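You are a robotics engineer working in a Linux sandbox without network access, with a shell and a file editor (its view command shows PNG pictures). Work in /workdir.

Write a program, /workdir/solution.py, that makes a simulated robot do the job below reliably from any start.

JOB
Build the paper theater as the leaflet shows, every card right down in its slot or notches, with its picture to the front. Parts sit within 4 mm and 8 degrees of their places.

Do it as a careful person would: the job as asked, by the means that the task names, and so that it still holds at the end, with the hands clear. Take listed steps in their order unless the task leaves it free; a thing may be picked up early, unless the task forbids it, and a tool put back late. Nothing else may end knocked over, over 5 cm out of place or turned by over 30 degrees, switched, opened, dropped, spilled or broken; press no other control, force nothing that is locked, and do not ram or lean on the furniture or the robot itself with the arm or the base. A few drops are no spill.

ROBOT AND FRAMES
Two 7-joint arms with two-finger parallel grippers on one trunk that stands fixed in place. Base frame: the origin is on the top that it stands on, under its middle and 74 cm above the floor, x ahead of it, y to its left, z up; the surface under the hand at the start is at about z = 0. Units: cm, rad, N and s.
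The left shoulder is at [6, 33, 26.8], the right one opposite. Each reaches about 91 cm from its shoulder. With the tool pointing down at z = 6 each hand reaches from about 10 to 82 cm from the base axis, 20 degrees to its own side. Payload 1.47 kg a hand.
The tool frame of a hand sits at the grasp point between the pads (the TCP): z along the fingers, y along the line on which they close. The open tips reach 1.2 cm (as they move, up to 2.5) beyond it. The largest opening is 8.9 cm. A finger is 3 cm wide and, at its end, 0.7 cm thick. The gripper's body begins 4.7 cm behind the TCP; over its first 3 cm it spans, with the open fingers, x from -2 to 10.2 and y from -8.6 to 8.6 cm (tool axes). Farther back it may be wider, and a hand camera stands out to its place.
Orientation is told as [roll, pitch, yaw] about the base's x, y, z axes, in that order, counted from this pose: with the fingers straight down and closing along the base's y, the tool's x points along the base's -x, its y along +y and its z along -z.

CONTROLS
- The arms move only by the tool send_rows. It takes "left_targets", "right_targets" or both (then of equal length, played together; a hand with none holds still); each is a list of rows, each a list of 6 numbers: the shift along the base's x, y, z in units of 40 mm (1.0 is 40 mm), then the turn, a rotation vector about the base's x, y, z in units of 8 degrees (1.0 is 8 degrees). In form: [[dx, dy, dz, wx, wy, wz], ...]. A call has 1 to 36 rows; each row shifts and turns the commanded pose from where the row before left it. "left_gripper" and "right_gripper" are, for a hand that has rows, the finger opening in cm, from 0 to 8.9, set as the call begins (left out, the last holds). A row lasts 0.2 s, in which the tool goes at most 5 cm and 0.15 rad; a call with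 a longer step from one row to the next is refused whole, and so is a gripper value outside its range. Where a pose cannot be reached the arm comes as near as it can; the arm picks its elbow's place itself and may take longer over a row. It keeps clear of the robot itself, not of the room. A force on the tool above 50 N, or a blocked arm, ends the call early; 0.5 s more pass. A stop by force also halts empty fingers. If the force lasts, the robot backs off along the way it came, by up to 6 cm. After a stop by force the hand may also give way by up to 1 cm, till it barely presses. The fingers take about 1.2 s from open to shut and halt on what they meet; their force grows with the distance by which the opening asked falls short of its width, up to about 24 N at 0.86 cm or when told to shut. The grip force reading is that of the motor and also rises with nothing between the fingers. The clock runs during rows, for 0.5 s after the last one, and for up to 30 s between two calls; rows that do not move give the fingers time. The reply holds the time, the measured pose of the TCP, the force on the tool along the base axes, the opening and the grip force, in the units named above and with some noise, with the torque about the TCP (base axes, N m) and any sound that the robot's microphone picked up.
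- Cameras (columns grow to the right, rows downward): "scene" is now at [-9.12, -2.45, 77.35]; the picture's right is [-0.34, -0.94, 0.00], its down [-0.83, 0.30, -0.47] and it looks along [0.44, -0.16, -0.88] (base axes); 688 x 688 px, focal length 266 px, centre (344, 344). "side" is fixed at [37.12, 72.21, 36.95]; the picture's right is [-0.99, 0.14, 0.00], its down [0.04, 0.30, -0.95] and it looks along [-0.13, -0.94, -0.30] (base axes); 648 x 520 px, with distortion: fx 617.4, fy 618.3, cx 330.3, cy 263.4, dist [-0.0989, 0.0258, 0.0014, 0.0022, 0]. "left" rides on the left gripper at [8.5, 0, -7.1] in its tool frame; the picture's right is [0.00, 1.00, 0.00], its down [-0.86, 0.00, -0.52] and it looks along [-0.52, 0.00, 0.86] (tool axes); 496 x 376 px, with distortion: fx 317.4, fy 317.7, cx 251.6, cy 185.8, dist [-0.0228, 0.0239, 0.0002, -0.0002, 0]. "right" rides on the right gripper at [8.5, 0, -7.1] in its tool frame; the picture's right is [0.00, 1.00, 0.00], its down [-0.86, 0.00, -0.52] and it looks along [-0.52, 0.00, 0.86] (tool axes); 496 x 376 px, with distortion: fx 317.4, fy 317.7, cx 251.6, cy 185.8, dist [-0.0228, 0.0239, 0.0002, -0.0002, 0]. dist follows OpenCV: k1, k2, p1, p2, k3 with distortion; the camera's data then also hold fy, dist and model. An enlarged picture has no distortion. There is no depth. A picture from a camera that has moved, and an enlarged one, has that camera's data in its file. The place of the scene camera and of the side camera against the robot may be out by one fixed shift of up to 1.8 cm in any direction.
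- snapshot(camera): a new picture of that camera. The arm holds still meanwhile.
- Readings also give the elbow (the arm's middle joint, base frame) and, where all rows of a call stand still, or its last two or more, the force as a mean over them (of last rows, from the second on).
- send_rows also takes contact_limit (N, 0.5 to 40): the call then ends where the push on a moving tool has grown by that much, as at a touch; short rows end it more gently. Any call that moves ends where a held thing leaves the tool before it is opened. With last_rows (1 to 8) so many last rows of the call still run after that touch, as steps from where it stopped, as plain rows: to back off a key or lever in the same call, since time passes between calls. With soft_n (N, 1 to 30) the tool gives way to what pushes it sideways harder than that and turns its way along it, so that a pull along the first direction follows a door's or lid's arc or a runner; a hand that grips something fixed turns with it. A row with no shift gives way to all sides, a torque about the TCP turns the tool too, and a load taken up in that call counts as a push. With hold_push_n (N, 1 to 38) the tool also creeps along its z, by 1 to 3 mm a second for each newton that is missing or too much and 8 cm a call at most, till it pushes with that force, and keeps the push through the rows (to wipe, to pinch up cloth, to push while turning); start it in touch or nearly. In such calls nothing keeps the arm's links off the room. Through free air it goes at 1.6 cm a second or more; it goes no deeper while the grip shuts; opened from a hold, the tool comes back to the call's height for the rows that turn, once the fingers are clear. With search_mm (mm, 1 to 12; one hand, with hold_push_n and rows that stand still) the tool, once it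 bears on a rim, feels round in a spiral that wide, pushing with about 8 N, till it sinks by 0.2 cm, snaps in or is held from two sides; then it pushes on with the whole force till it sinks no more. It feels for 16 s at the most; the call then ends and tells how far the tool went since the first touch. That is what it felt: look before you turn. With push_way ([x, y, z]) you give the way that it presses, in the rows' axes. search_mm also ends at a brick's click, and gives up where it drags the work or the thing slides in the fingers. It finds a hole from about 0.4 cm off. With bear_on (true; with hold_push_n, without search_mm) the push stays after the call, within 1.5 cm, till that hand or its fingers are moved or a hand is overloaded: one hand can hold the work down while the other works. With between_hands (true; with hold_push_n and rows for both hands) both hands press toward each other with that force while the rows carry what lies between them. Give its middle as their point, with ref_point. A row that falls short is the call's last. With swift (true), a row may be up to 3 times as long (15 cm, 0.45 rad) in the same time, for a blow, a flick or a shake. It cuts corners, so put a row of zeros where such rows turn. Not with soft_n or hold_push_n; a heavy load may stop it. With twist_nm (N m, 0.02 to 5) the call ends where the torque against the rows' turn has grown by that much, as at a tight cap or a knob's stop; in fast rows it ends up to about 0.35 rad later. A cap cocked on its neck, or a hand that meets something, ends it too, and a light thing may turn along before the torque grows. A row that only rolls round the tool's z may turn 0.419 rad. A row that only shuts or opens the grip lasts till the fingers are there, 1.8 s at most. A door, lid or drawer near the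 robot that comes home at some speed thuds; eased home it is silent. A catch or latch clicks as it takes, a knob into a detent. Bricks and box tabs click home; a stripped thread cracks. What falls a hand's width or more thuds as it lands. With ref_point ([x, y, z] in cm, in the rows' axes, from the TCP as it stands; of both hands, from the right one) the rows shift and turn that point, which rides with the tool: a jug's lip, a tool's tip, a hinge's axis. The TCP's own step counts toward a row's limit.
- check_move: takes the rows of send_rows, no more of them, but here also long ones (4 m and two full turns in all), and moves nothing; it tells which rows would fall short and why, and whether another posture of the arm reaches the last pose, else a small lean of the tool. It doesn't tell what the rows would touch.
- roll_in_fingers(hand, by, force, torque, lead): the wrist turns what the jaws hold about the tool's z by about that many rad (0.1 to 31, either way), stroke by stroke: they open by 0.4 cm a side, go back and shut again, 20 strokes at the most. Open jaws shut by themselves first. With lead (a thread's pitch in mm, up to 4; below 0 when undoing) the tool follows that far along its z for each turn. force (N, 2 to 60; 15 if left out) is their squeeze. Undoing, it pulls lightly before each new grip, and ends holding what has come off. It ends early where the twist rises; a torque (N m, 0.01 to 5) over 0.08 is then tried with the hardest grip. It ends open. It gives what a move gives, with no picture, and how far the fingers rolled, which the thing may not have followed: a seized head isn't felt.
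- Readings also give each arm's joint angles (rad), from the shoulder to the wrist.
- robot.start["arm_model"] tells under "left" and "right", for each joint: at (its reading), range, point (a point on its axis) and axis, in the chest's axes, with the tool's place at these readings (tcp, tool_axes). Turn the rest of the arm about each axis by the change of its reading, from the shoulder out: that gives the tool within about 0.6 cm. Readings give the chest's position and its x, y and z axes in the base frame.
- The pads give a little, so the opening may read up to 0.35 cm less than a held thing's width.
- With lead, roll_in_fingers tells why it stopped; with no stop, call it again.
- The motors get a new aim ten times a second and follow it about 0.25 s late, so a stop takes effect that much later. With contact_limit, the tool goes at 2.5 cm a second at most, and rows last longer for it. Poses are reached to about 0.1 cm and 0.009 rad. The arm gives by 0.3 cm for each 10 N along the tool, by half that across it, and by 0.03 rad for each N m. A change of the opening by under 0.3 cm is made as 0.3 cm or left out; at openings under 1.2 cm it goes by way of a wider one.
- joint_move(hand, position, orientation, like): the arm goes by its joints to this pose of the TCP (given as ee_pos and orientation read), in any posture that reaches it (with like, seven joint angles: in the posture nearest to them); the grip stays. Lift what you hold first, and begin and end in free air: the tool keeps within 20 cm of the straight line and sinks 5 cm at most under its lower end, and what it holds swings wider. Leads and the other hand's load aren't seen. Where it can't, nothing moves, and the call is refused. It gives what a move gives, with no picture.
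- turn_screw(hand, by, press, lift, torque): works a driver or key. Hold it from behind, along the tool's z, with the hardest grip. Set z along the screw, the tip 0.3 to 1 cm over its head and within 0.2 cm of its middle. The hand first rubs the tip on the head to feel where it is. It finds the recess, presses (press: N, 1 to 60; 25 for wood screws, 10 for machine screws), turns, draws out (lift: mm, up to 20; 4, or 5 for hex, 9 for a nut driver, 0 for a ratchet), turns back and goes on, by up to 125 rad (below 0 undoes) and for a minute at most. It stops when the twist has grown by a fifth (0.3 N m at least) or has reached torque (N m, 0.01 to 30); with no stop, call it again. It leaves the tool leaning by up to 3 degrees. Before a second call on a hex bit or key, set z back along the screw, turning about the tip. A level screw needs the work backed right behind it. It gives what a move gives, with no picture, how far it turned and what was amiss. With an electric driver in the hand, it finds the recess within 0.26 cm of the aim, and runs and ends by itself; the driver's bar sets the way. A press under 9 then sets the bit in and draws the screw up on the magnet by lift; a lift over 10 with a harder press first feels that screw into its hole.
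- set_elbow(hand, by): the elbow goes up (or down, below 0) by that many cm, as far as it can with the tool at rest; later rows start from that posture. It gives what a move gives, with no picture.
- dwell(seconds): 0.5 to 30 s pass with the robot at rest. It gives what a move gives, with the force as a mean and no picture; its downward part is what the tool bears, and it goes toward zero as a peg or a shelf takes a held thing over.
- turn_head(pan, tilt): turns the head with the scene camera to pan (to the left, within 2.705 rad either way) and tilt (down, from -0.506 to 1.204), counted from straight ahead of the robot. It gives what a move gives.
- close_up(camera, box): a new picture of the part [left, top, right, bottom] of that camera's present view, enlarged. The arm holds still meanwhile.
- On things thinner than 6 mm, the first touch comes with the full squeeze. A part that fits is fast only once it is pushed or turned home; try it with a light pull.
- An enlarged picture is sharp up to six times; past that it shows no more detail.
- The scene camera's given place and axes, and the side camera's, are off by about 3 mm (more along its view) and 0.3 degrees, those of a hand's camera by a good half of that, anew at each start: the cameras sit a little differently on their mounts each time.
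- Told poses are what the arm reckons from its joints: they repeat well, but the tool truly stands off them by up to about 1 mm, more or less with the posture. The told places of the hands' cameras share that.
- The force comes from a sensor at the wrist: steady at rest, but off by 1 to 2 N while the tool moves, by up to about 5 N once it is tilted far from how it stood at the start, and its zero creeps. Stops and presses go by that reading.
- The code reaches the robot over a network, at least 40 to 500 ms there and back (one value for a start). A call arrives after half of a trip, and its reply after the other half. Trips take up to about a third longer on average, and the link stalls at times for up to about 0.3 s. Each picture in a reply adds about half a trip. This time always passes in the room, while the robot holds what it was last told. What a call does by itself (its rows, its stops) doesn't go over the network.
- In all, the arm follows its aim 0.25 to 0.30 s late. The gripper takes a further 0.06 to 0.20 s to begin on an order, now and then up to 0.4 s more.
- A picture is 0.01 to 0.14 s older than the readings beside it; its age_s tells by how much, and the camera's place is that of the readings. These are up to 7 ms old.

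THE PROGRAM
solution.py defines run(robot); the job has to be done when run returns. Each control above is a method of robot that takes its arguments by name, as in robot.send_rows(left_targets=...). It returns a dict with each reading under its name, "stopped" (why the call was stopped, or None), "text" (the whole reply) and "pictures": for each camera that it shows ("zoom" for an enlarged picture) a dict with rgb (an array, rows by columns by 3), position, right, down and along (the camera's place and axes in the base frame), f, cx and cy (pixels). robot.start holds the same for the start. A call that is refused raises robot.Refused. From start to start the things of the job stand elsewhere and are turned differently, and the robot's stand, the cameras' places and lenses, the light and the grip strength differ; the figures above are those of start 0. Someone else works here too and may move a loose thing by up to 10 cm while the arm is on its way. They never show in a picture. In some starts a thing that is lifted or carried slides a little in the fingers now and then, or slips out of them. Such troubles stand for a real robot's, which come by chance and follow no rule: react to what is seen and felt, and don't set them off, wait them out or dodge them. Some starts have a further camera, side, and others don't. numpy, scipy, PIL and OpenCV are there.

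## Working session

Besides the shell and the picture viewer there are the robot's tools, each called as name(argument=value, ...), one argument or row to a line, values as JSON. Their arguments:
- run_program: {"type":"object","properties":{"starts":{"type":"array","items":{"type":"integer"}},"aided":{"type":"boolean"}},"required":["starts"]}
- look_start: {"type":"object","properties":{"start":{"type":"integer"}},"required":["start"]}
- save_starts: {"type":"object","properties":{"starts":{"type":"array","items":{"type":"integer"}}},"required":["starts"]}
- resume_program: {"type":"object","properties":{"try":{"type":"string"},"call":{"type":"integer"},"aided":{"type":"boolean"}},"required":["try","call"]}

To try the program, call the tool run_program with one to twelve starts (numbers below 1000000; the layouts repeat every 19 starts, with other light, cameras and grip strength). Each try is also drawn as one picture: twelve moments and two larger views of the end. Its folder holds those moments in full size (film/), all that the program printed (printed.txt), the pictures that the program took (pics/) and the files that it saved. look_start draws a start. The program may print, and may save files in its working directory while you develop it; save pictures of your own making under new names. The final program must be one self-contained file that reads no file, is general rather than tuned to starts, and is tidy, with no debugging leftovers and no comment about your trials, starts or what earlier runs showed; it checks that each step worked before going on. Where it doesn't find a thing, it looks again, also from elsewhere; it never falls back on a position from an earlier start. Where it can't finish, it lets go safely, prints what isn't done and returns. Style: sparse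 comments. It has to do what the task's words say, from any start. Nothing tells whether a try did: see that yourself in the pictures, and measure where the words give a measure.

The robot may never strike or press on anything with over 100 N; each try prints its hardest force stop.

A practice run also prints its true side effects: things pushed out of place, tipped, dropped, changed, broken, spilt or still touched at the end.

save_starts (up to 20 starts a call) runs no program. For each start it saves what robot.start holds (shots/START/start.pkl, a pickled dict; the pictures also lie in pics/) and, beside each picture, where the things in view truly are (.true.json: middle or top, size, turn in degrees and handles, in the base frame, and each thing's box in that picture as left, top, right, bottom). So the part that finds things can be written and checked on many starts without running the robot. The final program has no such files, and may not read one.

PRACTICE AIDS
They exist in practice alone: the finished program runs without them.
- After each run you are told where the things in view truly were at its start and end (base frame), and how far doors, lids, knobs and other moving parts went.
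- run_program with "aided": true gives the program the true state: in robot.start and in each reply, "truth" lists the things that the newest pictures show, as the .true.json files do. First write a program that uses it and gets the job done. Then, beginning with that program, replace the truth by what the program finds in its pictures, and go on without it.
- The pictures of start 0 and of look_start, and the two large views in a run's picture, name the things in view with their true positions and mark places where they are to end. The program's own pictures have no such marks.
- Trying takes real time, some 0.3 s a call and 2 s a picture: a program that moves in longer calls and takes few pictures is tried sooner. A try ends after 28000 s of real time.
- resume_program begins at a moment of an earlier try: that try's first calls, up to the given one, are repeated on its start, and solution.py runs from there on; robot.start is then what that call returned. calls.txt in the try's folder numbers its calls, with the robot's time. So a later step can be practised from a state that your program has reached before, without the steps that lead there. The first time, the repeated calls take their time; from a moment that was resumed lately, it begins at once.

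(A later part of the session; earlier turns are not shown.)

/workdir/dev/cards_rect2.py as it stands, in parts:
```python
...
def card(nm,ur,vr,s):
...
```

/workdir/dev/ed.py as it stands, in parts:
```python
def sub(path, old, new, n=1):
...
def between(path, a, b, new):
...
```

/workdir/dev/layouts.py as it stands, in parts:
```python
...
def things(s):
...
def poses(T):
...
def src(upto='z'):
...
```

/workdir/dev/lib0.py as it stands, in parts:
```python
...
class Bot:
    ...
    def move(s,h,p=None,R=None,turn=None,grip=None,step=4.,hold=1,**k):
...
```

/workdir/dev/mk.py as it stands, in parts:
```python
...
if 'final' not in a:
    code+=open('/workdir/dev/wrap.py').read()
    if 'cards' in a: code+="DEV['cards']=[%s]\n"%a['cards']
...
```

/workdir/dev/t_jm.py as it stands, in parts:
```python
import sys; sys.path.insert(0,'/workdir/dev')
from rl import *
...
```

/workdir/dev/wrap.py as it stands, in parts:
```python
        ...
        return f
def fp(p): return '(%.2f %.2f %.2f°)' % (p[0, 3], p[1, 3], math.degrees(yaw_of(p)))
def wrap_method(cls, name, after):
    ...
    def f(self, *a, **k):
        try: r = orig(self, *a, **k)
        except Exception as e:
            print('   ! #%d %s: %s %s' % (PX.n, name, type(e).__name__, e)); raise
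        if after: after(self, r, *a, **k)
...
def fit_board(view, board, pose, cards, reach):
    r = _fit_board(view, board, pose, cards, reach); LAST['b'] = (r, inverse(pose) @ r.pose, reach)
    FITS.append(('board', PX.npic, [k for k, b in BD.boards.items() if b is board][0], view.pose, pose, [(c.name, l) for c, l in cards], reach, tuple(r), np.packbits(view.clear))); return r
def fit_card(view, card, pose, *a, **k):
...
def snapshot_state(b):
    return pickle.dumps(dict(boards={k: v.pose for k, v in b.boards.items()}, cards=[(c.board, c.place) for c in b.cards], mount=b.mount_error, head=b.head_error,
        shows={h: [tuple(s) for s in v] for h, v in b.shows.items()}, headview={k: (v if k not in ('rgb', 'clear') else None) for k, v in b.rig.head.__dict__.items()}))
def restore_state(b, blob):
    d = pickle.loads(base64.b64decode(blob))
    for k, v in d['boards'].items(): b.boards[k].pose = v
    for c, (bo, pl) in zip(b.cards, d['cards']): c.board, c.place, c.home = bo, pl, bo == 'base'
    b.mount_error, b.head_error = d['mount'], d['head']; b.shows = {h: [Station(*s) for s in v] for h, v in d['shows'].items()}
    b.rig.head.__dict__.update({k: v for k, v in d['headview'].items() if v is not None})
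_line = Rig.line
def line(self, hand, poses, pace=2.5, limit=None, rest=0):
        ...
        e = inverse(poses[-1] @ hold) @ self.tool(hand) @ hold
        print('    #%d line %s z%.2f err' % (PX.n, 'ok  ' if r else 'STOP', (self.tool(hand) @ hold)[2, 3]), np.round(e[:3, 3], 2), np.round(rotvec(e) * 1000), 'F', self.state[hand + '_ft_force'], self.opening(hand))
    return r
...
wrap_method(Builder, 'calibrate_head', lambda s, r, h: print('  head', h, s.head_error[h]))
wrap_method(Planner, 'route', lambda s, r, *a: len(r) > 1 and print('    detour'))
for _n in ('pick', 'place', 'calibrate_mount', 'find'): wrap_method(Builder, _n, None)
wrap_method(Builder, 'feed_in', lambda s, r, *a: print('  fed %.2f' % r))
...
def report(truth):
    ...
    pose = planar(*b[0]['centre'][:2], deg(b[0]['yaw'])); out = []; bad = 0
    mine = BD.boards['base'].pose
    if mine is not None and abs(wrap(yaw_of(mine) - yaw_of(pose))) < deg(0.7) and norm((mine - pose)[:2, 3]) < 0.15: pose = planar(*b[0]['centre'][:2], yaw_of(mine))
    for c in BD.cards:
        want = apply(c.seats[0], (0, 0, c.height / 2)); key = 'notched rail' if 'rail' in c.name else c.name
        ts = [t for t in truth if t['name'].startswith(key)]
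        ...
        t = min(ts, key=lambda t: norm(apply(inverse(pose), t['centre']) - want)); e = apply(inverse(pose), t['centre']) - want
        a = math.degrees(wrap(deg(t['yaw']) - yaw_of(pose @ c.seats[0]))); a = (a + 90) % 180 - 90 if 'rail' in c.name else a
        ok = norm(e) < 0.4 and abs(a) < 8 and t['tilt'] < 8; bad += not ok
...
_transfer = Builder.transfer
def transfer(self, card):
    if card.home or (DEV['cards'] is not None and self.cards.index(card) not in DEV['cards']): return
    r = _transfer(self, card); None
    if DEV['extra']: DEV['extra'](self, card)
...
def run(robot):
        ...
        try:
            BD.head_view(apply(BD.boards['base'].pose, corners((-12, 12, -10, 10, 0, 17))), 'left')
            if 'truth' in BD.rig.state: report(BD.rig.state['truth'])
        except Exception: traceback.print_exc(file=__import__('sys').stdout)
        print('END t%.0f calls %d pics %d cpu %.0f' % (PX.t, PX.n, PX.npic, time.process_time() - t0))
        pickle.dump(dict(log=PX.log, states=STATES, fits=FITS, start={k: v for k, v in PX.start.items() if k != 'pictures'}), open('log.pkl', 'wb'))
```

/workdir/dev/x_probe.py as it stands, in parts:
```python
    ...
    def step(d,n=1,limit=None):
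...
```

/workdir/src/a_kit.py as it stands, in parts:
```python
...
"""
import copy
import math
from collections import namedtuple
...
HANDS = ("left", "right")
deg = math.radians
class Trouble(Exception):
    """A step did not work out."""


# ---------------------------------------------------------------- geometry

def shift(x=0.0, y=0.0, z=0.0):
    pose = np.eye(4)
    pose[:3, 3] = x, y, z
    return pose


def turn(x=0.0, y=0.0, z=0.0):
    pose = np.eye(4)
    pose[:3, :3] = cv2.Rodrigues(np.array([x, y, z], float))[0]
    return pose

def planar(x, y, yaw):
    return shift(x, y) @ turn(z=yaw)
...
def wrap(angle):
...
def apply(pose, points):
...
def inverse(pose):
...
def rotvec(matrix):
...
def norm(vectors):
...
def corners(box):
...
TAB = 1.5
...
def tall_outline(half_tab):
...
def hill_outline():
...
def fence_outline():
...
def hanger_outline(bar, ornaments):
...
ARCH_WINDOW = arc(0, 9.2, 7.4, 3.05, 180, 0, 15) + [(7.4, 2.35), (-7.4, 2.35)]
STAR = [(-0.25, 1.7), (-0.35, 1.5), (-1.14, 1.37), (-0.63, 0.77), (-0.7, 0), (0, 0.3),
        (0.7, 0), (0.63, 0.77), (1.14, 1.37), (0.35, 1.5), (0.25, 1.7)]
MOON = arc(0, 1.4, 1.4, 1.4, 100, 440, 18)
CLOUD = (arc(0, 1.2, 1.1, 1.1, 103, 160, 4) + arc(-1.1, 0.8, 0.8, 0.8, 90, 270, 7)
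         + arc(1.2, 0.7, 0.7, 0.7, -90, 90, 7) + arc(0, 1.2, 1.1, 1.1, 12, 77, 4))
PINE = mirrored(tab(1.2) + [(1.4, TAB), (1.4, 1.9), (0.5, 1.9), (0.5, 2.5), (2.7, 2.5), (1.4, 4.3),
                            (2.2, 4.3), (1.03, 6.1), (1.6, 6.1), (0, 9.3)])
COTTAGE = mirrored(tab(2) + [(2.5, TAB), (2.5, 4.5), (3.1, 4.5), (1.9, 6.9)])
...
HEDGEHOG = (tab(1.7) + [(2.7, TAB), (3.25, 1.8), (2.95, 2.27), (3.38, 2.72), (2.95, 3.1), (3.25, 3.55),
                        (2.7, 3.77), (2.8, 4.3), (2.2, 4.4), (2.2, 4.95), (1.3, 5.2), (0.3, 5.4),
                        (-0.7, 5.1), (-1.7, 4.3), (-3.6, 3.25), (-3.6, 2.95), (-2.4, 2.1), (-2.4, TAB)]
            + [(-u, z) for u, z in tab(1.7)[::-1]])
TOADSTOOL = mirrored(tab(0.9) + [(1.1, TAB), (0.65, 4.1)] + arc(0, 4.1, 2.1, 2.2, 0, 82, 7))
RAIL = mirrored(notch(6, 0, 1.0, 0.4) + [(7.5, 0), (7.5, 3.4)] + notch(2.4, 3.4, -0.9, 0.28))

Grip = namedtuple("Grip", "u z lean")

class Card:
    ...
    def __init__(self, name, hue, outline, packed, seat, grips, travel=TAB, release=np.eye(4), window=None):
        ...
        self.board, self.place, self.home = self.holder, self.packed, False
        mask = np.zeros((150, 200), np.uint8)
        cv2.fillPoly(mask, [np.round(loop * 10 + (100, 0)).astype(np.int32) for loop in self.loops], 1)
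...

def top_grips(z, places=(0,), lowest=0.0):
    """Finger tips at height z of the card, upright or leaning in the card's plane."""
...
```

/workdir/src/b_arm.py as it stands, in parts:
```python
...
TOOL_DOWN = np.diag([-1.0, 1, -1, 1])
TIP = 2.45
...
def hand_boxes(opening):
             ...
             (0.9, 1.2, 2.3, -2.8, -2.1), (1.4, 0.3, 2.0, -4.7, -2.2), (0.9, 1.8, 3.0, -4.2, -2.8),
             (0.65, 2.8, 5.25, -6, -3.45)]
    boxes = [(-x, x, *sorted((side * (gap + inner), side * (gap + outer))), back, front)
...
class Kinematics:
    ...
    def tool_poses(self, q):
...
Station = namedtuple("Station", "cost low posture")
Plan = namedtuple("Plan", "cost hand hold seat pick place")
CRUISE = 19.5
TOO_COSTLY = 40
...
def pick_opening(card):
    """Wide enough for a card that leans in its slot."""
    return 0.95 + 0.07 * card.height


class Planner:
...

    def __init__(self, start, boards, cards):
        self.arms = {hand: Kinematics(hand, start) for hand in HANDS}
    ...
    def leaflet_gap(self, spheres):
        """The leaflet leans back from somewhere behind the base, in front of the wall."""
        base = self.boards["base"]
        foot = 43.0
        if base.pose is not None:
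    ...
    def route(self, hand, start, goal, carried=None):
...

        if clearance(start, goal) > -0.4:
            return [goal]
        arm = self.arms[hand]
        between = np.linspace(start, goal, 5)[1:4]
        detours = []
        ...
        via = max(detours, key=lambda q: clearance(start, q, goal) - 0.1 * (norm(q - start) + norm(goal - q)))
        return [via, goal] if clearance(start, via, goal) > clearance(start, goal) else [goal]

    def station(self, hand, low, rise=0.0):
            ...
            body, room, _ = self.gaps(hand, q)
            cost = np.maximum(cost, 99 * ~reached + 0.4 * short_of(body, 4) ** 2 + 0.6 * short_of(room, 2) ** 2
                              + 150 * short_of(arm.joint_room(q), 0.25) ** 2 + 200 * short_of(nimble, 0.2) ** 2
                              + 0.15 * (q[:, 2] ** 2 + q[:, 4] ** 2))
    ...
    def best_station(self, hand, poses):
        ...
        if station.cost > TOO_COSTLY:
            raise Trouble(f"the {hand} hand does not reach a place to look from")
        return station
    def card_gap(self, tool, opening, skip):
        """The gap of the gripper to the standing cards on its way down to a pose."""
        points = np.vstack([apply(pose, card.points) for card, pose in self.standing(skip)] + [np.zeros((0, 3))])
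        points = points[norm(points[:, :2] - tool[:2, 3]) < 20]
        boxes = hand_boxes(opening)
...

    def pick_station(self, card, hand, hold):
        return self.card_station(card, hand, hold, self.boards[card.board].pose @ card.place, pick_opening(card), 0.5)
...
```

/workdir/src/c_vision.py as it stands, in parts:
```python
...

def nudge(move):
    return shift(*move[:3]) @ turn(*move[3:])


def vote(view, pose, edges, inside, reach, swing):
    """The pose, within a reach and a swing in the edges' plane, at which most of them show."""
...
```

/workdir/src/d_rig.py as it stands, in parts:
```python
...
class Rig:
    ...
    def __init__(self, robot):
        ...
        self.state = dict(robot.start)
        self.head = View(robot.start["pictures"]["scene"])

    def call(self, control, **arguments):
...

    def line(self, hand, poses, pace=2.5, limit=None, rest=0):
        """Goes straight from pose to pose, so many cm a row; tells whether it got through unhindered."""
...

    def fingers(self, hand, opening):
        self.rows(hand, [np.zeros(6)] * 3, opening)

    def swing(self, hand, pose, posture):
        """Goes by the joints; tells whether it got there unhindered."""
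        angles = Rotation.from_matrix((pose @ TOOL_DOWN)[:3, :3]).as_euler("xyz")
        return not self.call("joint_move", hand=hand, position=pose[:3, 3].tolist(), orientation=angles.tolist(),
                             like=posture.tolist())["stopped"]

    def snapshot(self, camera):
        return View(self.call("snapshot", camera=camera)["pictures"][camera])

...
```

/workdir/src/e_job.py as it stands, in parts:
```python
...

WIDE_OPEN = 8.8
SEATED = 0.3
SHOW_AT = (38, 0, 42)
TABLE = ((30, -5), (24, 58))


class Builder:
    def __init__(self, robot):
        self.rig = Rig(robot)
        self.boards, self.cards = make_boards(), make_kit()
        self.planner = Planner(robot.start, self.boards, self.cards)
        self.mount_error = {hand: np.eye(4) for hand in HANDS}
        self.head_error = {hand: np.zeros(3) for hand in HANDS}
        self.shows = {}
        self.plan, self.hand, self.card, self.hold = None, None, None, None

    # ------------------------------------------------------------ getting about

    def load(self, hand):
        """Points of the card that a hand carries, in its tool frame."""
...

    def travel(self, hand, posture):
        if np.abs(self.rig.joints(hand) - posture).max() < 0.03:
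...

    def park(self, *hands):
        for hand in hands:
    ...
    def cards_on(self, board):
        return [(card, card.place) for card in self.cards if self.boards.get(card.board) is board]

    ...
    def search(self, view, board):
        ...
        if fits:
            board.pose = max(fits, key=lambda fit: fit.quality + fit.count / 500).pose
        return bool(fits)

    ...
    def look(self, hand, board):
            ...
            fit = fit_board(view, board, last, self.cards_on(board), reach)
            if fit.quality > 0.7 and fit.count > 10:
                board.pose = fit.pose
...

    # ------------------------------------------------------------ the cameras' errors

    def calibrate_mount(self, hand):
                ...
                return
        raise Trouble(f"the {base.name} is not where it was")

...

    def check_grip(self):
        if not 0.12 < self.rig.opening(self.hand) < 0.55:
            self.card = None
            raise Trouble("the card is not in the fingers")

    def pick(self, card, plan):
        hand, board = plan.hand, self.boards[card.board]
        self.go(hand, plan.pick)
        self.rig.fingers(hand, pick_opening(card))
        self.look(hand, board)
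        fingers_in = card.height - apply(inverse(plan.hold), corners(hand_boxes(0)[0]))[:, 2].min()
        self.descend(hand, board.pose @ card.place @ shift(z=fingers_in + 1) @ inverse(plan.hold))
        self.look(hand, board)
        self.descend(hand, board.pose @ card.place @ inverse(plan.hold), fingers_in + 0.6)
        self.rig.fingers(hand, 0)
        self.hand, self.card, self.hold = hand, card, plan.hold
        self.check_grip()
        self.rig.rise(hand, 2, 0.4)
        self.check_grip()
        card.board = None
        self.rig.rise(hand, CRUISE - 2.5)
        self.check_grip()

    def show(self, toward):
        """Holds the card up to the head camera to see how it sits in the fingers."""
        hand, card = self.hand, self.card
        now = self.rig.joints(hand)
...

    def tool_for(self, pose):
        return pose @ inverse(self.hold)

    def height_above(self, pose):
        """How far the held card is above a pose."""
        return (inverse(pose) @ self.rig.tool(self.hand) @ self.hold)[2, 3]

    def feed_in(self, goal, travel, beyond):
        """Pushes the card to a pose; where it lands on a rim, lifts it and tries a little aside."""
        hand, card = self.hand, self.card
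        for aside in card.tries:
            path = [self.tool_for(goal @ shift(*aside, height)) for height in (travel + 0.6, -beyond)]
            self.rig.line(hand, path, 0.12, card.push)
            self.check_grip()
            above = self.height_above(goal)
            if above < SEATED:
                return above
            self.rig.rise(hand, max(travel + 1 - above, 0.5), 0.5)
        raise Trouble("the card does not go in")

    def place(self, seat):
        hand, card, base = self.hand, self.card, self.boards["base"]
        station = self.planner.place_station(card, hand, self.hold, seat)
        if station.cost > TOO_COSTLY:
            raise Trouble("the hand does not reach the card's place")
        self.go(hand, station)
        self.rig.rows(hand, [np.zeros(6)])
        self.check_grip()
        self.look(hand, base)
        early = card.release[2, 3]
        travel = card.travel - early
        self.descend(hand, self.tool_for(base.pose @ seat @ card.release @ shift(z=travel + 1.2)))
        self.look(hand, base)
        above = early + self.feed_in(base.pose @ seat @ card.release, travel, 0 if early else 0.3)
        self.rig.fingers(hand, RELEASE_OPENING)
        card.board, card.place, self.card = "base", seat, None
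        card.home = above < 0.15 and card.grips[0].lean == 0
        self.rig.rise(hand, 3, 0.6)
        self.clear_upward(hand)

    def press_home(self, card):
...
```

```bash
cd /workdir && cp -r src /tmp/src_v1 && cat dev/ed.py && cat > /tmp/e1.py <<'E'
import sys; sys.path.insert(0,'/workdir/dev')
from ed import *
A='/workdir/src/a_kit.py'; B='/workdir/src/b_arm.py'; D='/workdir/src/d_rig.py'
def tail(f,a,new):
    s=open(f).read(); i=s.index(a); open(f,'w').write(s[:i]+new)
sub(A,'''    """A step did not work out."""
''','''    """A step did not work out."""


class OutOfReach(Trouble):
    """An arm cannot get to a pose."""


class Moved(Trouble):
    """A board is not where it was last seen."""

    def __init__(self, board):
        super().__init__(f"the {board.name} is not where it was")
        self.board = board
''')
s=open(A).read()
i=s.index('Grip = namedtuple'); j=s.index('        mask = np.zeros')
s=s[:i]+'''Grip = namedtuple("Grip", "u z lean release cost")


class Board:
    """The theater's base or a card holder: a slotted block; a slot is (u, v, half length)."""

    def __init__(self, name, half_depth, top, slots):
        self.name = name
        self.half_size = (10.5, half_depth)
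        self.top = top
        self.slots = slots
        self.pose = None
        self.just_found = False


class Berth:
    """Where a card stands on a board, and how deep it goes in there."""

    def __init__(self, board, local, depth):
        self.board, self.local, self.depth = board, local, depth
        self.is_slot = local[2, 3] < board.top

    @property
    def pose(self):
        return self.board.pose @ self.local


class Card:
    """A part of the kit: its shape, its berth in a holder, its seats in the theater and where it is now."""

    def __init__(self, name, hue, outline, packed, seats, grips, window=None):
        self.name, self.hue, self.packed, self.seats, self.grips = name, hue, packed, seats, grips
        self.berth, self.home, self.stuck = packed, False, False
        self.loops = [np.array(loop, float) for loop in (outline, window) if loop]
        u, z = self.loops[0].T
        self.height, self.half_width = z.max(), np.abs(u).max()
        self.crown, self.half_foot = u[z > self.height - 0.005].mean(), np.abs(u[z < 0.05]).max()
'''+s[j:]
open(A,'w').write(s)
tail(A,'def top_grips','''def top_grips(z, places=(0,), lowest=0.0, release=np.eye(4), cost=0.0):
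    """Finger tips at height z of the card, upright or leaning in the card's plane."""
    return [Grip(u - 0.8 * math.sin(lean), max(z, lowest + 1.55 * abs(math.sin(lean))), lean, release,
                 cost + 0.25 * abs(u - places[0]) + 2.7 * abs(lean))
            for u in places for lean in np.radians([0, 15, -15, 28, -28, 40, -40])]


def end_grips(height_left, height_right):
    """Leaning grips at a card's ends, which keep the knuckles beside a taller neighbour."""
    return [Grip(side * u, z, side * deg(lean), np.eye(4), cost)
            for u, lean, cost in ((8.3, 36, 0), (7.8, 45, 0.5), (8.6, 30, 0.35))
            for side, z in ((-1, height_left), (1, height_right))]


def part_way(depth, tilt):
    """Where the night sky leaves the knuckles no room, a card is let go part way in, tilted forward."""
    return shift(z=TAB) @ turn(x=deg(tilt)) @ shift(z=-depth)


def make_kit():
    """The base, the two holders, and the cards in the leaflet's order."""
    base = Board("theater base", 7.6, 2.2, [(0, 6, 8.17), (0, 3.6, 7.17), (-4.6, 1.2, 1.37), (3.4, 1.2, 2.17),
                                            (-1.2, -1.2, 1.87), (5.6, -1.2, 1.07), (0, -3.6, 6.17), (0, -6, 7.67)])
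    rows = [(0, v, 9.97) for v in (-7.2, -3.6, 0, 3.6, 7.2)]
    one, two = (Board(f"holder of the {tallest}", 8.8, 1.8, rows) for tallest in ("night sky", "stage arch"))

    def packed(holder, u, v):
        return Berth(holder, shift(u, v, 0.5), 1.3)

    def slot(u, v):
        return [Berth(base, shift(u, v, 0.7), TAB)]

    def across(u):
        return [Berth(base, shift(u, 0, 12.5) @ turn(z=deg(yaw)), 2.2) for yaw in (90, -90)]

    def hung(v, z):
        return [Berth(base, shift(0, v, z), 1.4)]

    rail_grips = top_grips(1.7, (0, 4.4, -4.4), 1.6)
    return base, (one, two), [
        Card("night sky", 228, tall_outline(8), packed(one, 0, 7.2), slot(0, 6), top_grips(11.3)),
        Card("hill", 165, hill_outline(), packed(two, 0, 3.6), slot(0, 3.6),
             end_grips(4.1, 3.7) + top_grips(6.7, (2,), release=part_way(0.55, 5), cost=8)[:1]),
        Card("pine tree", 125, PINE, packed(one, 5.2, 0), slot(-4.6, 1.2), top_grips(7.5, release=part_way(0.8, 2))),
        Card("cottage", 25, COTTAGE, packed(two, 4, -3.6), slot(3.4, 1.2), top_grips(5.4, release=part_way(0.55, 5))),
        Card("hedgehog", 22, HEDGEHOG, packed(one, -4.2, 0), slot(-1.2, -1.2), top_grips(3.2, (0.5,))),
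        Card("toadstool", 10, TOADSTOOL, packed(two, -5, -3.6), slot(5.6, -1.2), top_grips(4.1)),
        Card("fence", 95, fence_outline(), packed(one, 0, -7.2), slot(0, -3.6), top_grips(1.85, (0, 3.75, -3.75), 1.8)),
        Card("stage arch", 345, tall_outline(7.5), packed(two, 0, 7.2), slot(0, -6), top_grips(11.6), ARCH_WINDOW),
        Card("left rail", 32, RAIL, packed(two, 0, -7.2), across(-8), rail_grips),
        Card("right rail", 32, RAIL, packed(one, 0, -3.6), across(8), rail_grips),
        Card("moon hanger", 48, hanger_outline(5.2, ((-2.6, STAR), (3, MOON))), packed(one, 0, 3.6),
             hung(2.4, 9.3), top_grips(4.7)),
        Card("cloud hanger", 262, hanger_outline(3.9, ((-4.8, CLOUD), (4.8, CLOUD))), packed(two, 0, 0),
             hung(-2.4, 10.6), top_grips(3.4)),
    ]
''')

# ---- planner
sub(B,'''(0.65, 2.8, 5.25, -6, -3.45)]''','''(0.65, 2.8, 5.25, -6, -3.45)]''')
sub(B,'''Plan = namedtuple("Plan", "cost hand hold seat pick place")''','''Plan = namedtuple("Plan", "cost hand hold release seat pick place")''')
sub(B,'''    """Wide enough for a card that leans in its slot."""
    return 0.95 + 0.07 * card.height
''','''    """Wide enough for a card that leans in its holder; in the theater there is less room."""
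    return 0.95 + 0.07 * card.height if card.berth is card.packed else 1.1


def pick_pose(card, release):
    return card.berth.pose if card.berth is card.packed else card.berth.pose @ release
''')
between(B,'    def __init__(self, start, boards, cards):','        foot = 43.0','''    def __init__(self, start, base, cards):
        self.arms = {hand: Kinematics(hand, start) for hand in HANDS}
        self.base, self.cards = base, cards

    def leaflet_gap(self, spheres):
        """The leaflet leans back from somewhere behind the base, in front of the wall."""
        base = self.base
''')
sub(B,'''        if clearance(start, goal) > -0.4:
            return [goal]
        arm = self.arms[hand]
''','''        def legs(*postures):
            for a, b in zip(postures, postures[1:]):
                first, middle, last = arm.tool_poses(np.linspace(a, b, 3))[:, :3, 3]
                yield from np.linspace(a, b, 2 + int(math.sqrt(norm(middle - (first + last) / 2) / 16)))[1:]

        arm = self.arms[hand]
        if clearance(start, goal) > -0.4:
            return legs(start, goal)
''')
sub(B,'''return [via, goal] if clearance(start, via, goal) > clearance(start, goal) else [goal]''','''return legs(start, via, goal) if clearance(start, via, goal) > clearance(start, goal) else legs(start, goal)''')
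sub(B,'''            cost = np.maximum(cost, 99 * ~reached + 0.4 * short_of(body, 4) ** 2 + 0.6 * short_of(room, 2) ** 2
''','''            cost = np.maximum(cost, 99 * (~reached | (body < 1.3))
                              + 0.6 * short_of(body, 4) ** 2 + 0.6 * short_of(room, 2) ** 2
''')
sub(B,'''raise Trouble(f"the {hand} hand does not reach a place to look from")''','''raise OutOfReach(f"the {hand} hand does not reach a place to look from")''')
sub(B,'''        points = np.vstack([apply(pose, card.points) for card, pose in self.standing(skip)] + [np.zeros((0, 3))])
''','''        points = np.vstack([apply(card.berth.pose, card.points) for card in self.cards if card is not skip])
''')
tail(B,'    def pick_station','''    def place_station(self, card, hand, hold, pose):
        return self.card_station(card, hand, hold, pose, RELEASE_OPENING, 0.3)

    def press_plan(self, card, joints):
        """The hand, the card's pose in its frame and the station for pressing on a card's highest point."""
        options = []
        for hand in HANDS:
            for yaw in np.radians([0, 90, 180, 270]):
                hold = inverse(shift(card.crown, 0, card.height) @ turn(z=yaw) @ TOOL_DOWN @ shift(z=-TIP))
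                station = self.card_station(card, hand, hold, card.berth.pose, 0, 0.5)
                if station.cost < TOO_COSTLY:
                    options.append((station.cost + 0.3 * norm(station.posture - joints[hand]), hand, hold, station))
        if not options:
            raise Trouble("no hand reaches the card's top")
        return min(options, key=lambda option: option[0])[1:]

    def plan(self, card, failed):
        """The best way to move a card to its seat; ways like those that have failed count as worse."""
        places = [card.berth.pose[:3, 3], self.base.pose[:3, 3]]
        options = []
        for hand in HANDS:
            far = sum(short_of(55, norm(place - self.arms[hand].points[0])) for place in places)
            for grip in card.grips:
                for flip in (0, np.pi):
                    tool = shift(grip.u, 0, grip.z) @ turn(y=grip.lean) @ turn(z=flip) @ TOOL_DOWN @ shift(z=-TIP)
                    doubt = sum(2 + 6 * np.allclose(plan.hold @ tool, np.eye(4)) for plan in failed if plan.hand == hand)
                    camera_above = tool[2, 0] > -0.1
                    if camera_above:
                        options.append((0.03 * far + grip.cost + doubt, hand, inverse(tool), grip.release))
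        best = Plan(TOO_COSTLY, *[None] * 6)
        for cost, hand, hold, release in sorted(options, key=lambda option: option[0]):
            if cost + 0.3 >= best.cost:
                break
            pick = self.card_station(card, hand, hold, pick_pose(card, release), pick_opening(card),
                                     0.5 if card.berth is card.packed else 0)
            for seat in card.seats if cost + pick.cost < best.cost else ():
                place = self.place_station(card, hand, hold, seat.pose @ release)
                if cost + pick.cost + place.cost < best.cost:
                    best = Plan(cost + pick.cost + place.cost, hand, hold, release, seat, pick, place)
        if best.hand is None:
            raise Trouble("no hand reaches both the card and its place")
        return best
''')

# ---- rig
sub(D,'''        self.head = View(robot.start["pictures"]["scene"])
''','''        self.aim = {hand: self.tool(hand) for hand in HANDS}
        self.head = None
''')
between(D,'    def line(self','    def fingers','''    def settle(self, hand, aim):
        """Notes where the arm now aims, which its readings show only roughly; tells whether it is there."""
        off = inverse(aim) @ self.tool(hand)
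        there = norm(off[:3, 3]) < 0.6 and norm(rotvec(off)) < 0.04
        self.aim[hand] = aim if there else self.tool(hand)
        return there

    def line(self, hand, poses, pace=2.5, limit=None, rest=0):
        """Goes straight from pose to pose, so many cm a row; tells whether it got through without a touch."""
        rows, passed = [], [self.aim[hand]]
        for end in poses:
            start = passed[-1]
            way, twist = end[:3, 3] - start[:3, 3], rotvec(end @ inverse(start))
            count = max(1, math.ceil(norm(way) / pace), math.ceil(norm(twist) / min(0.12, 0.06 * pace)))
            path = np.round(np.linspace(0, np.r_[way, twist], count + 1) / ROW_GRAIN) * ROW_GRAIN
            rows.extend(np.diff(path, axis=0) / ROW_UNIT)
            passed += [shift(*start[:3, 3]) @ nudge(move) @ shift(*-start[:3, 3]) @ start for move in path[1:]]
        if not self.rows(hand, rows + [np.zeros(6)] * rest, limit=limit):
            place = self.tool(hand)[:3, 3]
            nearest = min(passed, key=lambda pose: norm(pose[:3, 3] - place))
            self.settle(hand, shift(z=place[2] - nearest[2, 3]) @ nearest)
            return False
        if not self.settle(hand, passed[-1]):
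            raise OutOfReach(f"the {hand} arm fell short")
        return True

    def rise(self, hand, by, pace=2.5):
        """Lifts the tool as far as it will go."""
        with contextlib.suppress(OutOfReach):
            self.line(hand, [shift(z=by) @ self.aim[hand]], pace)

''')
between(D,'    def swing','    def snapshot','''    def swing(self, hand, pose, posture):
        """Goes by the joints; tells whether it got there unhindered."""
        angles = Rotation.from_matrix((pose @ TOOL_DOWN)[:3, :3]).as_euler("xyz")
        reply = self.call("joint_move", hand=hand, position=pose[:3, 3].tolist(), orientation=angles.tolist(),
                          like=posture.tolist())
        return self.settle(hand, pose) and not reply["stopped"]

''')
sub(A,'import copy\n','import contextlib\nimport copy\n')
E
python3 /tmp/e1.py && sed -n 30,75p src/d_rig.py
```

```text
def sub(path, old, new, n=1):
    path='/workdir/src/'+path if not path.startswith('/') else path
    s=open(path).read(); assert s.count(old)==n,(path,old,s.count(old)); open(path,'w').write(s.replace(old,new))
def between(path, a, b, new):
    path='/workdir/src/'+path if not path.startswith('/') else path
    s=open(path).read(); i=s.index(a); j=s.index(b,i+1) if b else len(s); open(path,'w').write(s[:i]+new+s[j:])

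    def joints(self, hand):
        return np.array(self.state[f"{hand}_joint angles"])

    def opening(self, hand):
        return self.state[f"{hand}_opening"]

    def rows(self, hand, rows, opening=None, limit=None):
        """Sends rows; tells whether all of them were played."""
        for first in range(0, len(rows), 36):
            arguments = {f"{hand}_targets": np.asarray(rows[first:first + 36], float).tolist()}
            if opening is not None:
                arguments[f"{hand}_gripper"] = opening
            if limit is not None:
                arguments["contact_limit"] = limit
            if self.call("send_rows", **arguments)["stopped"]:
                return False
        return True

    def settle(self, hand, aim):
        """Notes where the arm now aims, which its readings show only roughly; tells whether it is there."""
        off = inverse(aim) @ self.tool(hand)
        there = norm(off[:3, 3]) < 0.6 and norm(rotvec(off)) < 0.04
        self.aim[hand] = aim if there else self.tool(hand)
        return there

    def line(self, hand, poses, pace=2.5, limit=None, rest=0):
        """Goes straight from pose to pose, so many cm a row; tells whether it got through without a touch."""
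        rows, passed = [], [self.aim[hand]]
        for end in poses:
            start = passed[-1]
            way, twist = end[:3, 3] - start[:3, 3], rotvec(end @ inverse(start))
            count = max(1, math.ceil(norm(way) / pace), math.ceil(norm(twist) / min(0.12, 0.06 * pace)))
            path = np.round(np.linspace(0, np.r_[way, twist], count + 1) / ROW_GRAIN) * ROW_GRAIN
            rows.extend(np.diff(path, axis=0) / ROW_UNIT)
            passed += [shift(*start[:3, 3]) @ nudge(move) @ shift(*-start[:3, 3]) @ start for move in path[1:]]
        if not self.rows(hand, rows + [np.zeros(6)] * rest, limit=limit):
            place = self.tool(hand)[:3, 3]
            nearest = min(passed, key=lambda pose: norm(pose[:3, 3] - place))
            self.settle(hand, shift(z=place[2] - nearest[2, 3]) @ nearest)
            return False
        if not self.settle(hand, passed[-1]):
            raise OutOfReach(f"the {hand} arm fell short")
        return True

    def rise(self, hand, by, pace=2.5):
```

```bash
cd /workdir && cat > /tmp/e2.py <<'E'
import sys; sys.path.insert(0,'/workdir/dev')
from ed import *
sub('b_arm.py','for card in self.cards if card is not skip])','for card in self.cards if card.berth and card is not skip])')
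sub('c_vision.py','''def nudge(move):
    return shift(*move[:3]) @ turn(*move[3:])


''','')
sub('a_kit.py','def planar(','''def nudge(move):
    return shift(*move[:3]) @ turn(*move[3:])


def planar(''')
J='e_job.py'
between(J,'WIDE_OPEN','    # ------------------------------------------------------------ getting','''WIDE_OPEN = 8.8
SEATED = 0.3
SHOW_AT = (38, 0, 42)
TABLE = ((30, -5), (24, 58))
SLOT_TRIES = [(0, 0), (0, 0.13), (0, -0.13), (0.25, 0.06), (-0.25, -0.06), (0, 0.26), (0, -0.26)]
NOTCH_TRIES = [(0, 0), (0.25, 0), (-0.25, 0), (0, 0.25), (0, -0.25)]


class Builder:
    def __init__(self, robot):
        self.rig = Rig(robot)
        self.base, self.holders, self.cards = make_kit()
        self.planner = Planner(robot.start, self.base, self.cards)
        self.mount_error = {hand: np.eye(4) for hand in HANDS}
        self.head_error = {hand: np.zeros(3) for hand in HANDS}
        self.shows = {}
        self.plan, self.hand, self.card, self.hold = None, None, None, None

''')
between(J,'    def travel(','    def park(','''    def swing(self, hand, posture, halvings=2):
        """Goes by the joints; a refused move is halved, and in the end gone in a straight line."""
        pose = self.planner.arms[hand].tool_poses(posture[None])[0]
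        try:
            return self.rig.swing(hand, pose, posture)
        except Trouble:
            if not halvings:
                return self.rig.line(hand, [pose])
            return all(self.swing(hand, q, halvings - 1) for q in ((self.rig.joints(hand) + posture) / 2, posture))

    def travel(self, hand, posture):
        if np.abs(self.rig.joints(hand) - posture).max() < 0.03:
            return
        self.clear_upward(hand)
        for q in self.planner.route(hand, self.rig.joints(hand), posture, self.load(hand)):
            if not self.swing(hand, q):
                raise OutOfReach(f"the {hand} arm was stopped on its way")

''')
sub(J,'''return [(card, card.place) for card in self.cards if self.boards.get(card.board) is board]''','''return [(card, card.berth.local) for card in self.cards if card.berth and card.berth.board is board]''')
sub(J,'''            board.pose = max(fits, key=lambda fit: fit.quality + fit.count / 500).pose
''','''            board.pose, board.just_found = max(fits, key=lambda fit: fit.quality + fit.count / 500).pose, True
''')
between(J,'''            if fit.quality > 0.7 and fit.count > 10:''','    # ------------------------------------------------------------ the cameras','''            if fit.quality > (0.7 if board.just_found or not reach else 0.85) and fit.count > 10:
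                board.pose, board.just_found = fit.pose, False
                return
        raise Moved(board)

''')
sub(J,'''        base = self.boards["base"]
        x, y''','''        base = self.base
        x, y''')
sub(J,'''        raise Trouble(f"the {base.name} is not where it was")''','''        raise Moved(base)''')
between(J,'    def check_grip','    def show(','''    def check_grip(self):
        if self.rig.opening(self.hand) < 0.12:
            self.card = None
            raise Trouble("the card is not in the fingers")

    def pick(self, card, plan):
        hand, board = plan.hand, card.berth.board
        self.rig.fingers(hand, pick_opening(card))
        self.go(hand, plan.pick)
        self.look(hand, board)
        fingers_in = card.height - apply(inverse(plan.hold), corners(hand_boxes(0)[0]))[:, 2].min()
        self.descend(hand, pick_pose(card, plan.release) @ shift(z=fingers_in + 1) @ inverse(plan.hold))
        self.look(hand, board)
        self.descend(hand, pick_pose(card, plan.release) @ inverse(plan.hold), fingers_in + 0.6)
        self.rig.fingers(hand, 0)
        if not 0.12 < self.rig.opening(hand) < 0.55:
            self.rig.fingers(hand, pick_opening(card))
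            raise Trouble("the fingers did not close on the card")
        self.hand, self.card, self.hold = hand, card, plan.hold
        self.rig.rise(hand, card.berth.depth + 0.7, 0.4)
        self.check_grip()
        card.berth, card.stuck = None, False
        self.clear_upward(hand)
        self.check_grip()

''')
between(J,'    def tool_for(',None,'''    def tool_for(self, pose):
        return pose @ inverse(self.hold)

    def height_above(self, pose):
        """How far the held card is above a pose."""
        return (inverse(pose) @ self.rig.tool(self.hand) @ self.hold)[2, 3]

    def slant(self, berth):
        """How a card leans as it enters: a long foot goes in by one corner, and the slot guides the rest."""
        if not berth.is_slot or self.card.half_foot < 5:
            return np.eye(4)
        corner = math.copysign(self.card.half_foot, apply(inverse(self.hold), (1, 0, 0))[0])
        return shift(corner) @ turn(y=0.4 / corner) @ shift(-corner)

    def feed_in(self, berth, goal, early):
        """Pushes the card to a goal; where it lands on a rim, lifts it and tries a little aside."""
        hand, slant, rim = self.hand, self.slant(berth), berth.depth - early
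        for aside in SLOT_TRIES if berth.is_slot else NOTCH_TRIES:
            def at(height, lean=np.eye(4)):
                return self.tool_for(goal @ shift(*aside, height) @ lean)

            if slant[2, 3]:
                self.rig.line(hand, [at(rim + 0.6, slant), at(rim - 0.55, slant)], 0.12, 3.5)
                if self.height_above(goal @ slant) < rim - 0.3:
                    self.rig.line(hand, [at(max(rim - 1, 0)), at(0 if early else -0.3)], 0.12, 8)
            else:
                self.rig.line(hand, [at(rim + 0.6), at(0 if early else -0.3)], 0.12, 8)
            self.check_grip()
            above = self.height_above(goal)
            if above < min(0.7, rim - 0.3):
                return above
            self.rig.rise(hand, max(rim + 0.9 + slant[2, 3] - above, 0.5), 0.5)
            if above > rim + slant[2, 3] + 0.45:
                raise Trouble("the card has slid in the fingers")
        raise Trouble("the card does not go in")

    def place(self, berth, release):
        hand, card = self.hand, self.card
        station = self.planner.place_station(card, hand, self.hold, berth.pose @ release)
        if station.cost > TOO_COSTLY:
            raise OutOfReach("the hand does not reach the card's place")
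        self.go(hand, station)
        self.rig.rows(hand, [np.zeros(6)])
        self.check_grip()
        self.look(hand, berth.board)
        early = release[2, 3]
        self.descend(hand, self.tool_for(berth.pose @ release @ shift(z=berth.depth - early + 1.2) @ self.slant(berth)))
        self.look(hand, berth.board)
        above = early + self.feed_in(berth, berth.pose @ release, early)
        self.rig.fingers(hand, RELEASE_OPENING)
        pushed_squarely = abs(inverse(self.hold)[0, 3]) < 5
        card.berth, card.home, self.card = berth, berth in card.seats and abs(above) < 0.15 and pushed_squarely, None
        self.rig.rise(hand, 3, 0.6)
        self.clear_upward(hand)

    def press_home(self, card):
        """Presses on a card's top with shut fingertips, and feels whether it is right down."""
        hand, hold, station = self.planner.press_plan(card, {hand: self.rig.joints(hand) for hand in HANDS})
        self.rig.fingers(hand, 0)
        self.go(hand, station)
        self.look(hand, self.base)
        touching = card.berth.pose @ inverse(hold)
        self.descend(hand, shift(z=card.berth.depth + 0.6) @ touching)
        for force in (4, 10):
            self.rig.line(hand, [shift(z=-0.6) @ touching], 0.12, force)
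            above = self.rig.tool(hand)[2, 3] - touching[2, 3]
            if above < 0.2:
                break
        self.rig.rise(hand, 2, 0.6)
        self.clear_upward(hand)
        if abs(above) > SEATED:
            card.stuck = True
            raise Trouble("the card is not right down in its place")
        card.home = True
        return above

    def transfer(self, card, failed):
        """Brings a card home from wherever it has got to."""
        try:
            if card.berth is card.packed or card.stuck:
                self.plan = self.planner.plan(card, failed)
                self.pick(card, self.plan)
            if self.card is card:
                self.show(self.plan.place.posture)
                self.place(self.plan.seat, self.plan.release)
        except OutOfReach:
            failed.append(self.plan)
            if self.card is card:
                self.place(card.packed, np.eye(4))
            raise
        if card.berth is None:
            raise Trouble("the card has dropped")
        if not card.home:
            self.press_home(card)

    # ------------------------------------------------------------ the whole

    def persist(self, step, *arguments):
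        """Tries a step until it works."""
        for _ in range(7):
            try:
                return step(*arguments)
            except Moved as moved:
                self.find(moved.board)
            except Trouble:
                pass
        return step(*arguments)

    def prepare(self):
        self.park(*HANDS)
        self.rig.face_the_table()
        self.find(self.base, *self.holders)
        for hand in HANDS:
            self.persist(self.calibrate_mount, hand)
            self.persist(self.calibrate_head, hand)

    def build(self):
        self.prepare()
        for card in self.cards:
            self.persist(self.transfer, card, [])
        self.park(*HANDS)


def run(robot):
    Builder(robot).build()
''')
W='/workdir/dev/wrap.py'
sub(W,"[k for k, b in BD.boards.items() if b is board][0]","[k for k, b in boards(BD).items() if b is board][0]")
sub(W,"def fp(p):","def boards(b): return dict(base=b.base, sky=b.holders[0], arch=b.holders[1])\ndef fp(p):")
sub(W,"boards={k: v.pose for k, v in b.boards.items()}, cards=[(c.board, c.place) for c in b.cards]","boards={k: v.pose for k, v in boards(b).items()}, cards=[('base' if c.berth in c.seats else 'holder', c.berth.local if c.berth else None) for c in b.cards]")
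sub(W,"for k, v in d['boards'].items(): b.boards[k].pose = v","for k, v in d['boards'].items(): boards(b)[k].pose = v")
sub(W,"c.board, c.place, c.home = bo, pl, bo == 'base'","c.berth, c.home = (min(c.seats, key=lambda s: np.abs(s.local - pl).sum()) if bo == 'base' else c.packed), bo == 'base'")
sub(W,"    b.rig.head.__dict__.update(","    b.rig.head = View(PX.start['pictures']['scene']); b.rig.head.__dict__.update(")
sub(W,"mine = BD.boards['base'].pose","mine = BD.base.pose")
sub(W,"apply(c.seats[0], (0","apply(c.seats[0].local, (0"); sub(W,"pose @ c.seats[0])","pose @ c.seats[0].local)")
sub(W,"BD.boards['base'].pose, corners","BD.base.pose, corners")
sub(W,"def transfer(self, card):","def transfer(self, card, failed):"); sub(W,"_transfer(self, card); None","_transfer(self, card, failed)")
sub(W,"wrap_method(Planner, 'route', lambda s, r, *a: len(r) > 1 and print('    detour'))\n","")
sub(W,"np.round(e[:3, 3], 2), np.round(rotvec(e) * 1000), 'F', self.state[hand + '_ft_force'], self.opening(hand))","np.round(e[:3, 3], 2), np.round(rotvec(e) * 1000), 'F', self.state[hand + '_ft_force'], self.opening(hand), limit)")
sub(W,"for _n in ('pick', 'place', 'calibrate_mount', 'find')","for _n in ('transfer', 'calibrate_mount', 'find')")
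sub(W,"""    try: r = orig(self, *a, **k)
        except Exception as e:
            print(""","""    try: r = orig(self, *a, **k)
        except Exception as e:
            if not hasattr(e, 'told'): e.told = 1; print(""")
sub(W,"""        print('END t%.0f""","""        print('.' * 1500)
        print('END t%.0f""")
E
python3 /tmp/e2.py && cat > dev/t_plan.py <<'E'
import sys,time; sys.path.insert(0,'/workdir/dev')
from layouts import *
S=src('b'); np.set_printoptions(precision=2,suppress=True,linewidth=200)
def setup(s):
    base,H,C=S.make_kit(); P=S.Planner(start(s),base,C); B=dict(base=base,sky=H[0],arch=H[1])
    for k,v in poses(things(s)).items(): B[k].pose=S.planar(*v)
    return B,C,P
if __name__=='__main__':
  for s in map(int,sys.argv[1:]):
    B,C,P=setup(s)
    t=time.time(); line=[]
    for c in C:
        try: p=P.plan(c,[])
        except S.Trouble as e: line.append(c.name+' FAIL'); c.berth=c.seats[0]; continue
        tool=np.linalg.inv(p.hold); lean=np.degrees(np.arctan2(-tool[0,2],-tool[2,2]))
        if p.cost>5:
            line.append('\n     %s %s cost %.1f pick %.1f place %.1f lean %.0f u %.1f camx %.0f gaps %.2f %.2f'%(c.name,p.hand,p.cost,p.pick.cost,p.place.cost,lean,tool[0,3],tool[0,0],P.card_gap(p.pick.low,S.pick_opening(c),c),P.card_gap(p.place.low,.8,c)))
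        else: line.append('%s%s%.0f'%(c.name[:2],p.hand[0].upper(),lean))
        c.berth=p.seat
        try:
            k=P.press_plan(c,{h:S.PARKED for h in S.HANDS})[2].cost
            if k>5: line.append('\n     press %s %.1f'%(c.name,k))
        except S.Trouble: line.append('\n     NO PRESS '+c.name)
    print(s,'%.0fs'%(time.time()-t),' '.join(sorted(line,key=lambda l:l[0]=='\n')),flush=True)
E
export OMP_NUM_THREADS=1 OPENBLAS_NUM_THREADS=1; python3 dev/mk.py; (python3 dev/t_plan.py 0 1 2 3 4 5 6 7 8 > /tmp/o1 & python3 dev/t_plan.py 9 10 11 12 13 14 15 16 17 18 > /tmp/o2; wait; cat /tmp/o1 /tmp/o2)
```

```text
1449 lines
0 9s niR0 hiL-36 piR0 coR0 heR15 toL0 stL0 leL0 riR28 moR15 clL0 
     fence right cost 5.8 pick 1.1 place 3.0 lean 15 u 4.2 camx -1 gaps 1.45 -0.06
1 11s niR0 hiL-36 piR-0 coR-0 heR0 toL28 feR-28 stL0 leL28 riL0 moR0 clR0
2 7s niR0 hiL36 piR0 coL-0 heR0 toL-0 feL0 stL0 leR0 riR0 moR0 clL0
3 8s niR0 hiL-36 piR0 heR0 toL-28 feL0 stL0 leL-40 riR0 moR0 clL-28 
     cottage left cost 7.9 pick 1.2 place 4.8 lean -40 u -1.1 camx 1 gaps 1.31 -0.19
4 12s night sky FAIL piR-0 coL15 heL-0 toL-15 feR-40 stL0 leL-40 riR-40 moR-0 clR0 
     hill left cost 31.3 pick 12.9 place 10.4 lean 0 u 2.0 camx -1 gaps -0.30 -0.34
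5 9s niR0 hiR36 piR-0 coL0 heR0 toL0 feR-28 stL0 leR15 riL-15 moR0 clL0
6 10s niR0 hiL-36 piR-0 coL-0 heR-0 toL0 stL0 leL0 riR-28 moR0 clL0 
     fence right cost 8.4 pick 4.7 place 2.4 lean 28 u 0.8 camx -1 gaps 1.45 -0.04
7 10s niR0 hiL-36 piR0 coL0 heL-0 toL0 feR-40 stL0 leL-0 riR-40 moR0 clL0
8 10s niR0 piR-0 coL15 heR0 toL40 feR0 stL0 leL40 riR0 moR0 clR0 
     hill left cost 29.3 pick 13.0 place 8.3 lean 0 u 2.0 camx -1 gaps -0.30 -0.34
9 8s niR0 hiR36 piR0 coR0 heR0 toR15 feL0 stL0 leL-40 riL0 moR0 clL0
10 8s niR0 hiL-36 piR-0 coL-0 heR0 toL15 feR-0 stL0 leR15 riR0 moR0 clL-0
11 7s niR0 hiL-36 piR-0 coL0 heR0 toL0 feR0 stL0 leL0 riR0 moR0 clL0
12 11s niR0 hiL36 piR0 coR0 heR0 toL28 feR-28 stL0 leL28 riR-15 moR0 clL-0
13 8s niR-0 hiL36 piL0 coL-0 heR-0 toL0 feR-15 stL0 leL0 riL0 moR-0 clL0
14 7s niR0 hiL-36 piR-0 coL-0 heR0 toL-0 feL0 stL0 leR0 riR0 moR0 clL0
15 8s niR0 hiR-36 piR-0 coR0 heR15 toR0 feR15 stR0 leR0 riR15 moR0 clR0
16 8s niR0 hiL-36 piR0 coR0 heR0 toL40 feR0 stL0 leL40 riR0 moR0 clR0
17 7s niR0 hiL-36 piR-0 coL-0 heR0 toL0 feR-0 stL0 leL-15 riR0 moR0 clL0
18 10s niR0 piR-0 coR-0 heR-0 toL15 stL0 leR-0 riR28 moR0 clL0 
     hill left cost 6.8 pick 2.0 place 4.4 lean 30 u 9.8 camx -1 gaps 0.19 0.08 
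     fence right cost 6.5 pick 2.8 place 2.4 lean 28 u 0.8 camx -1 gaps 1.45 -0.04
```

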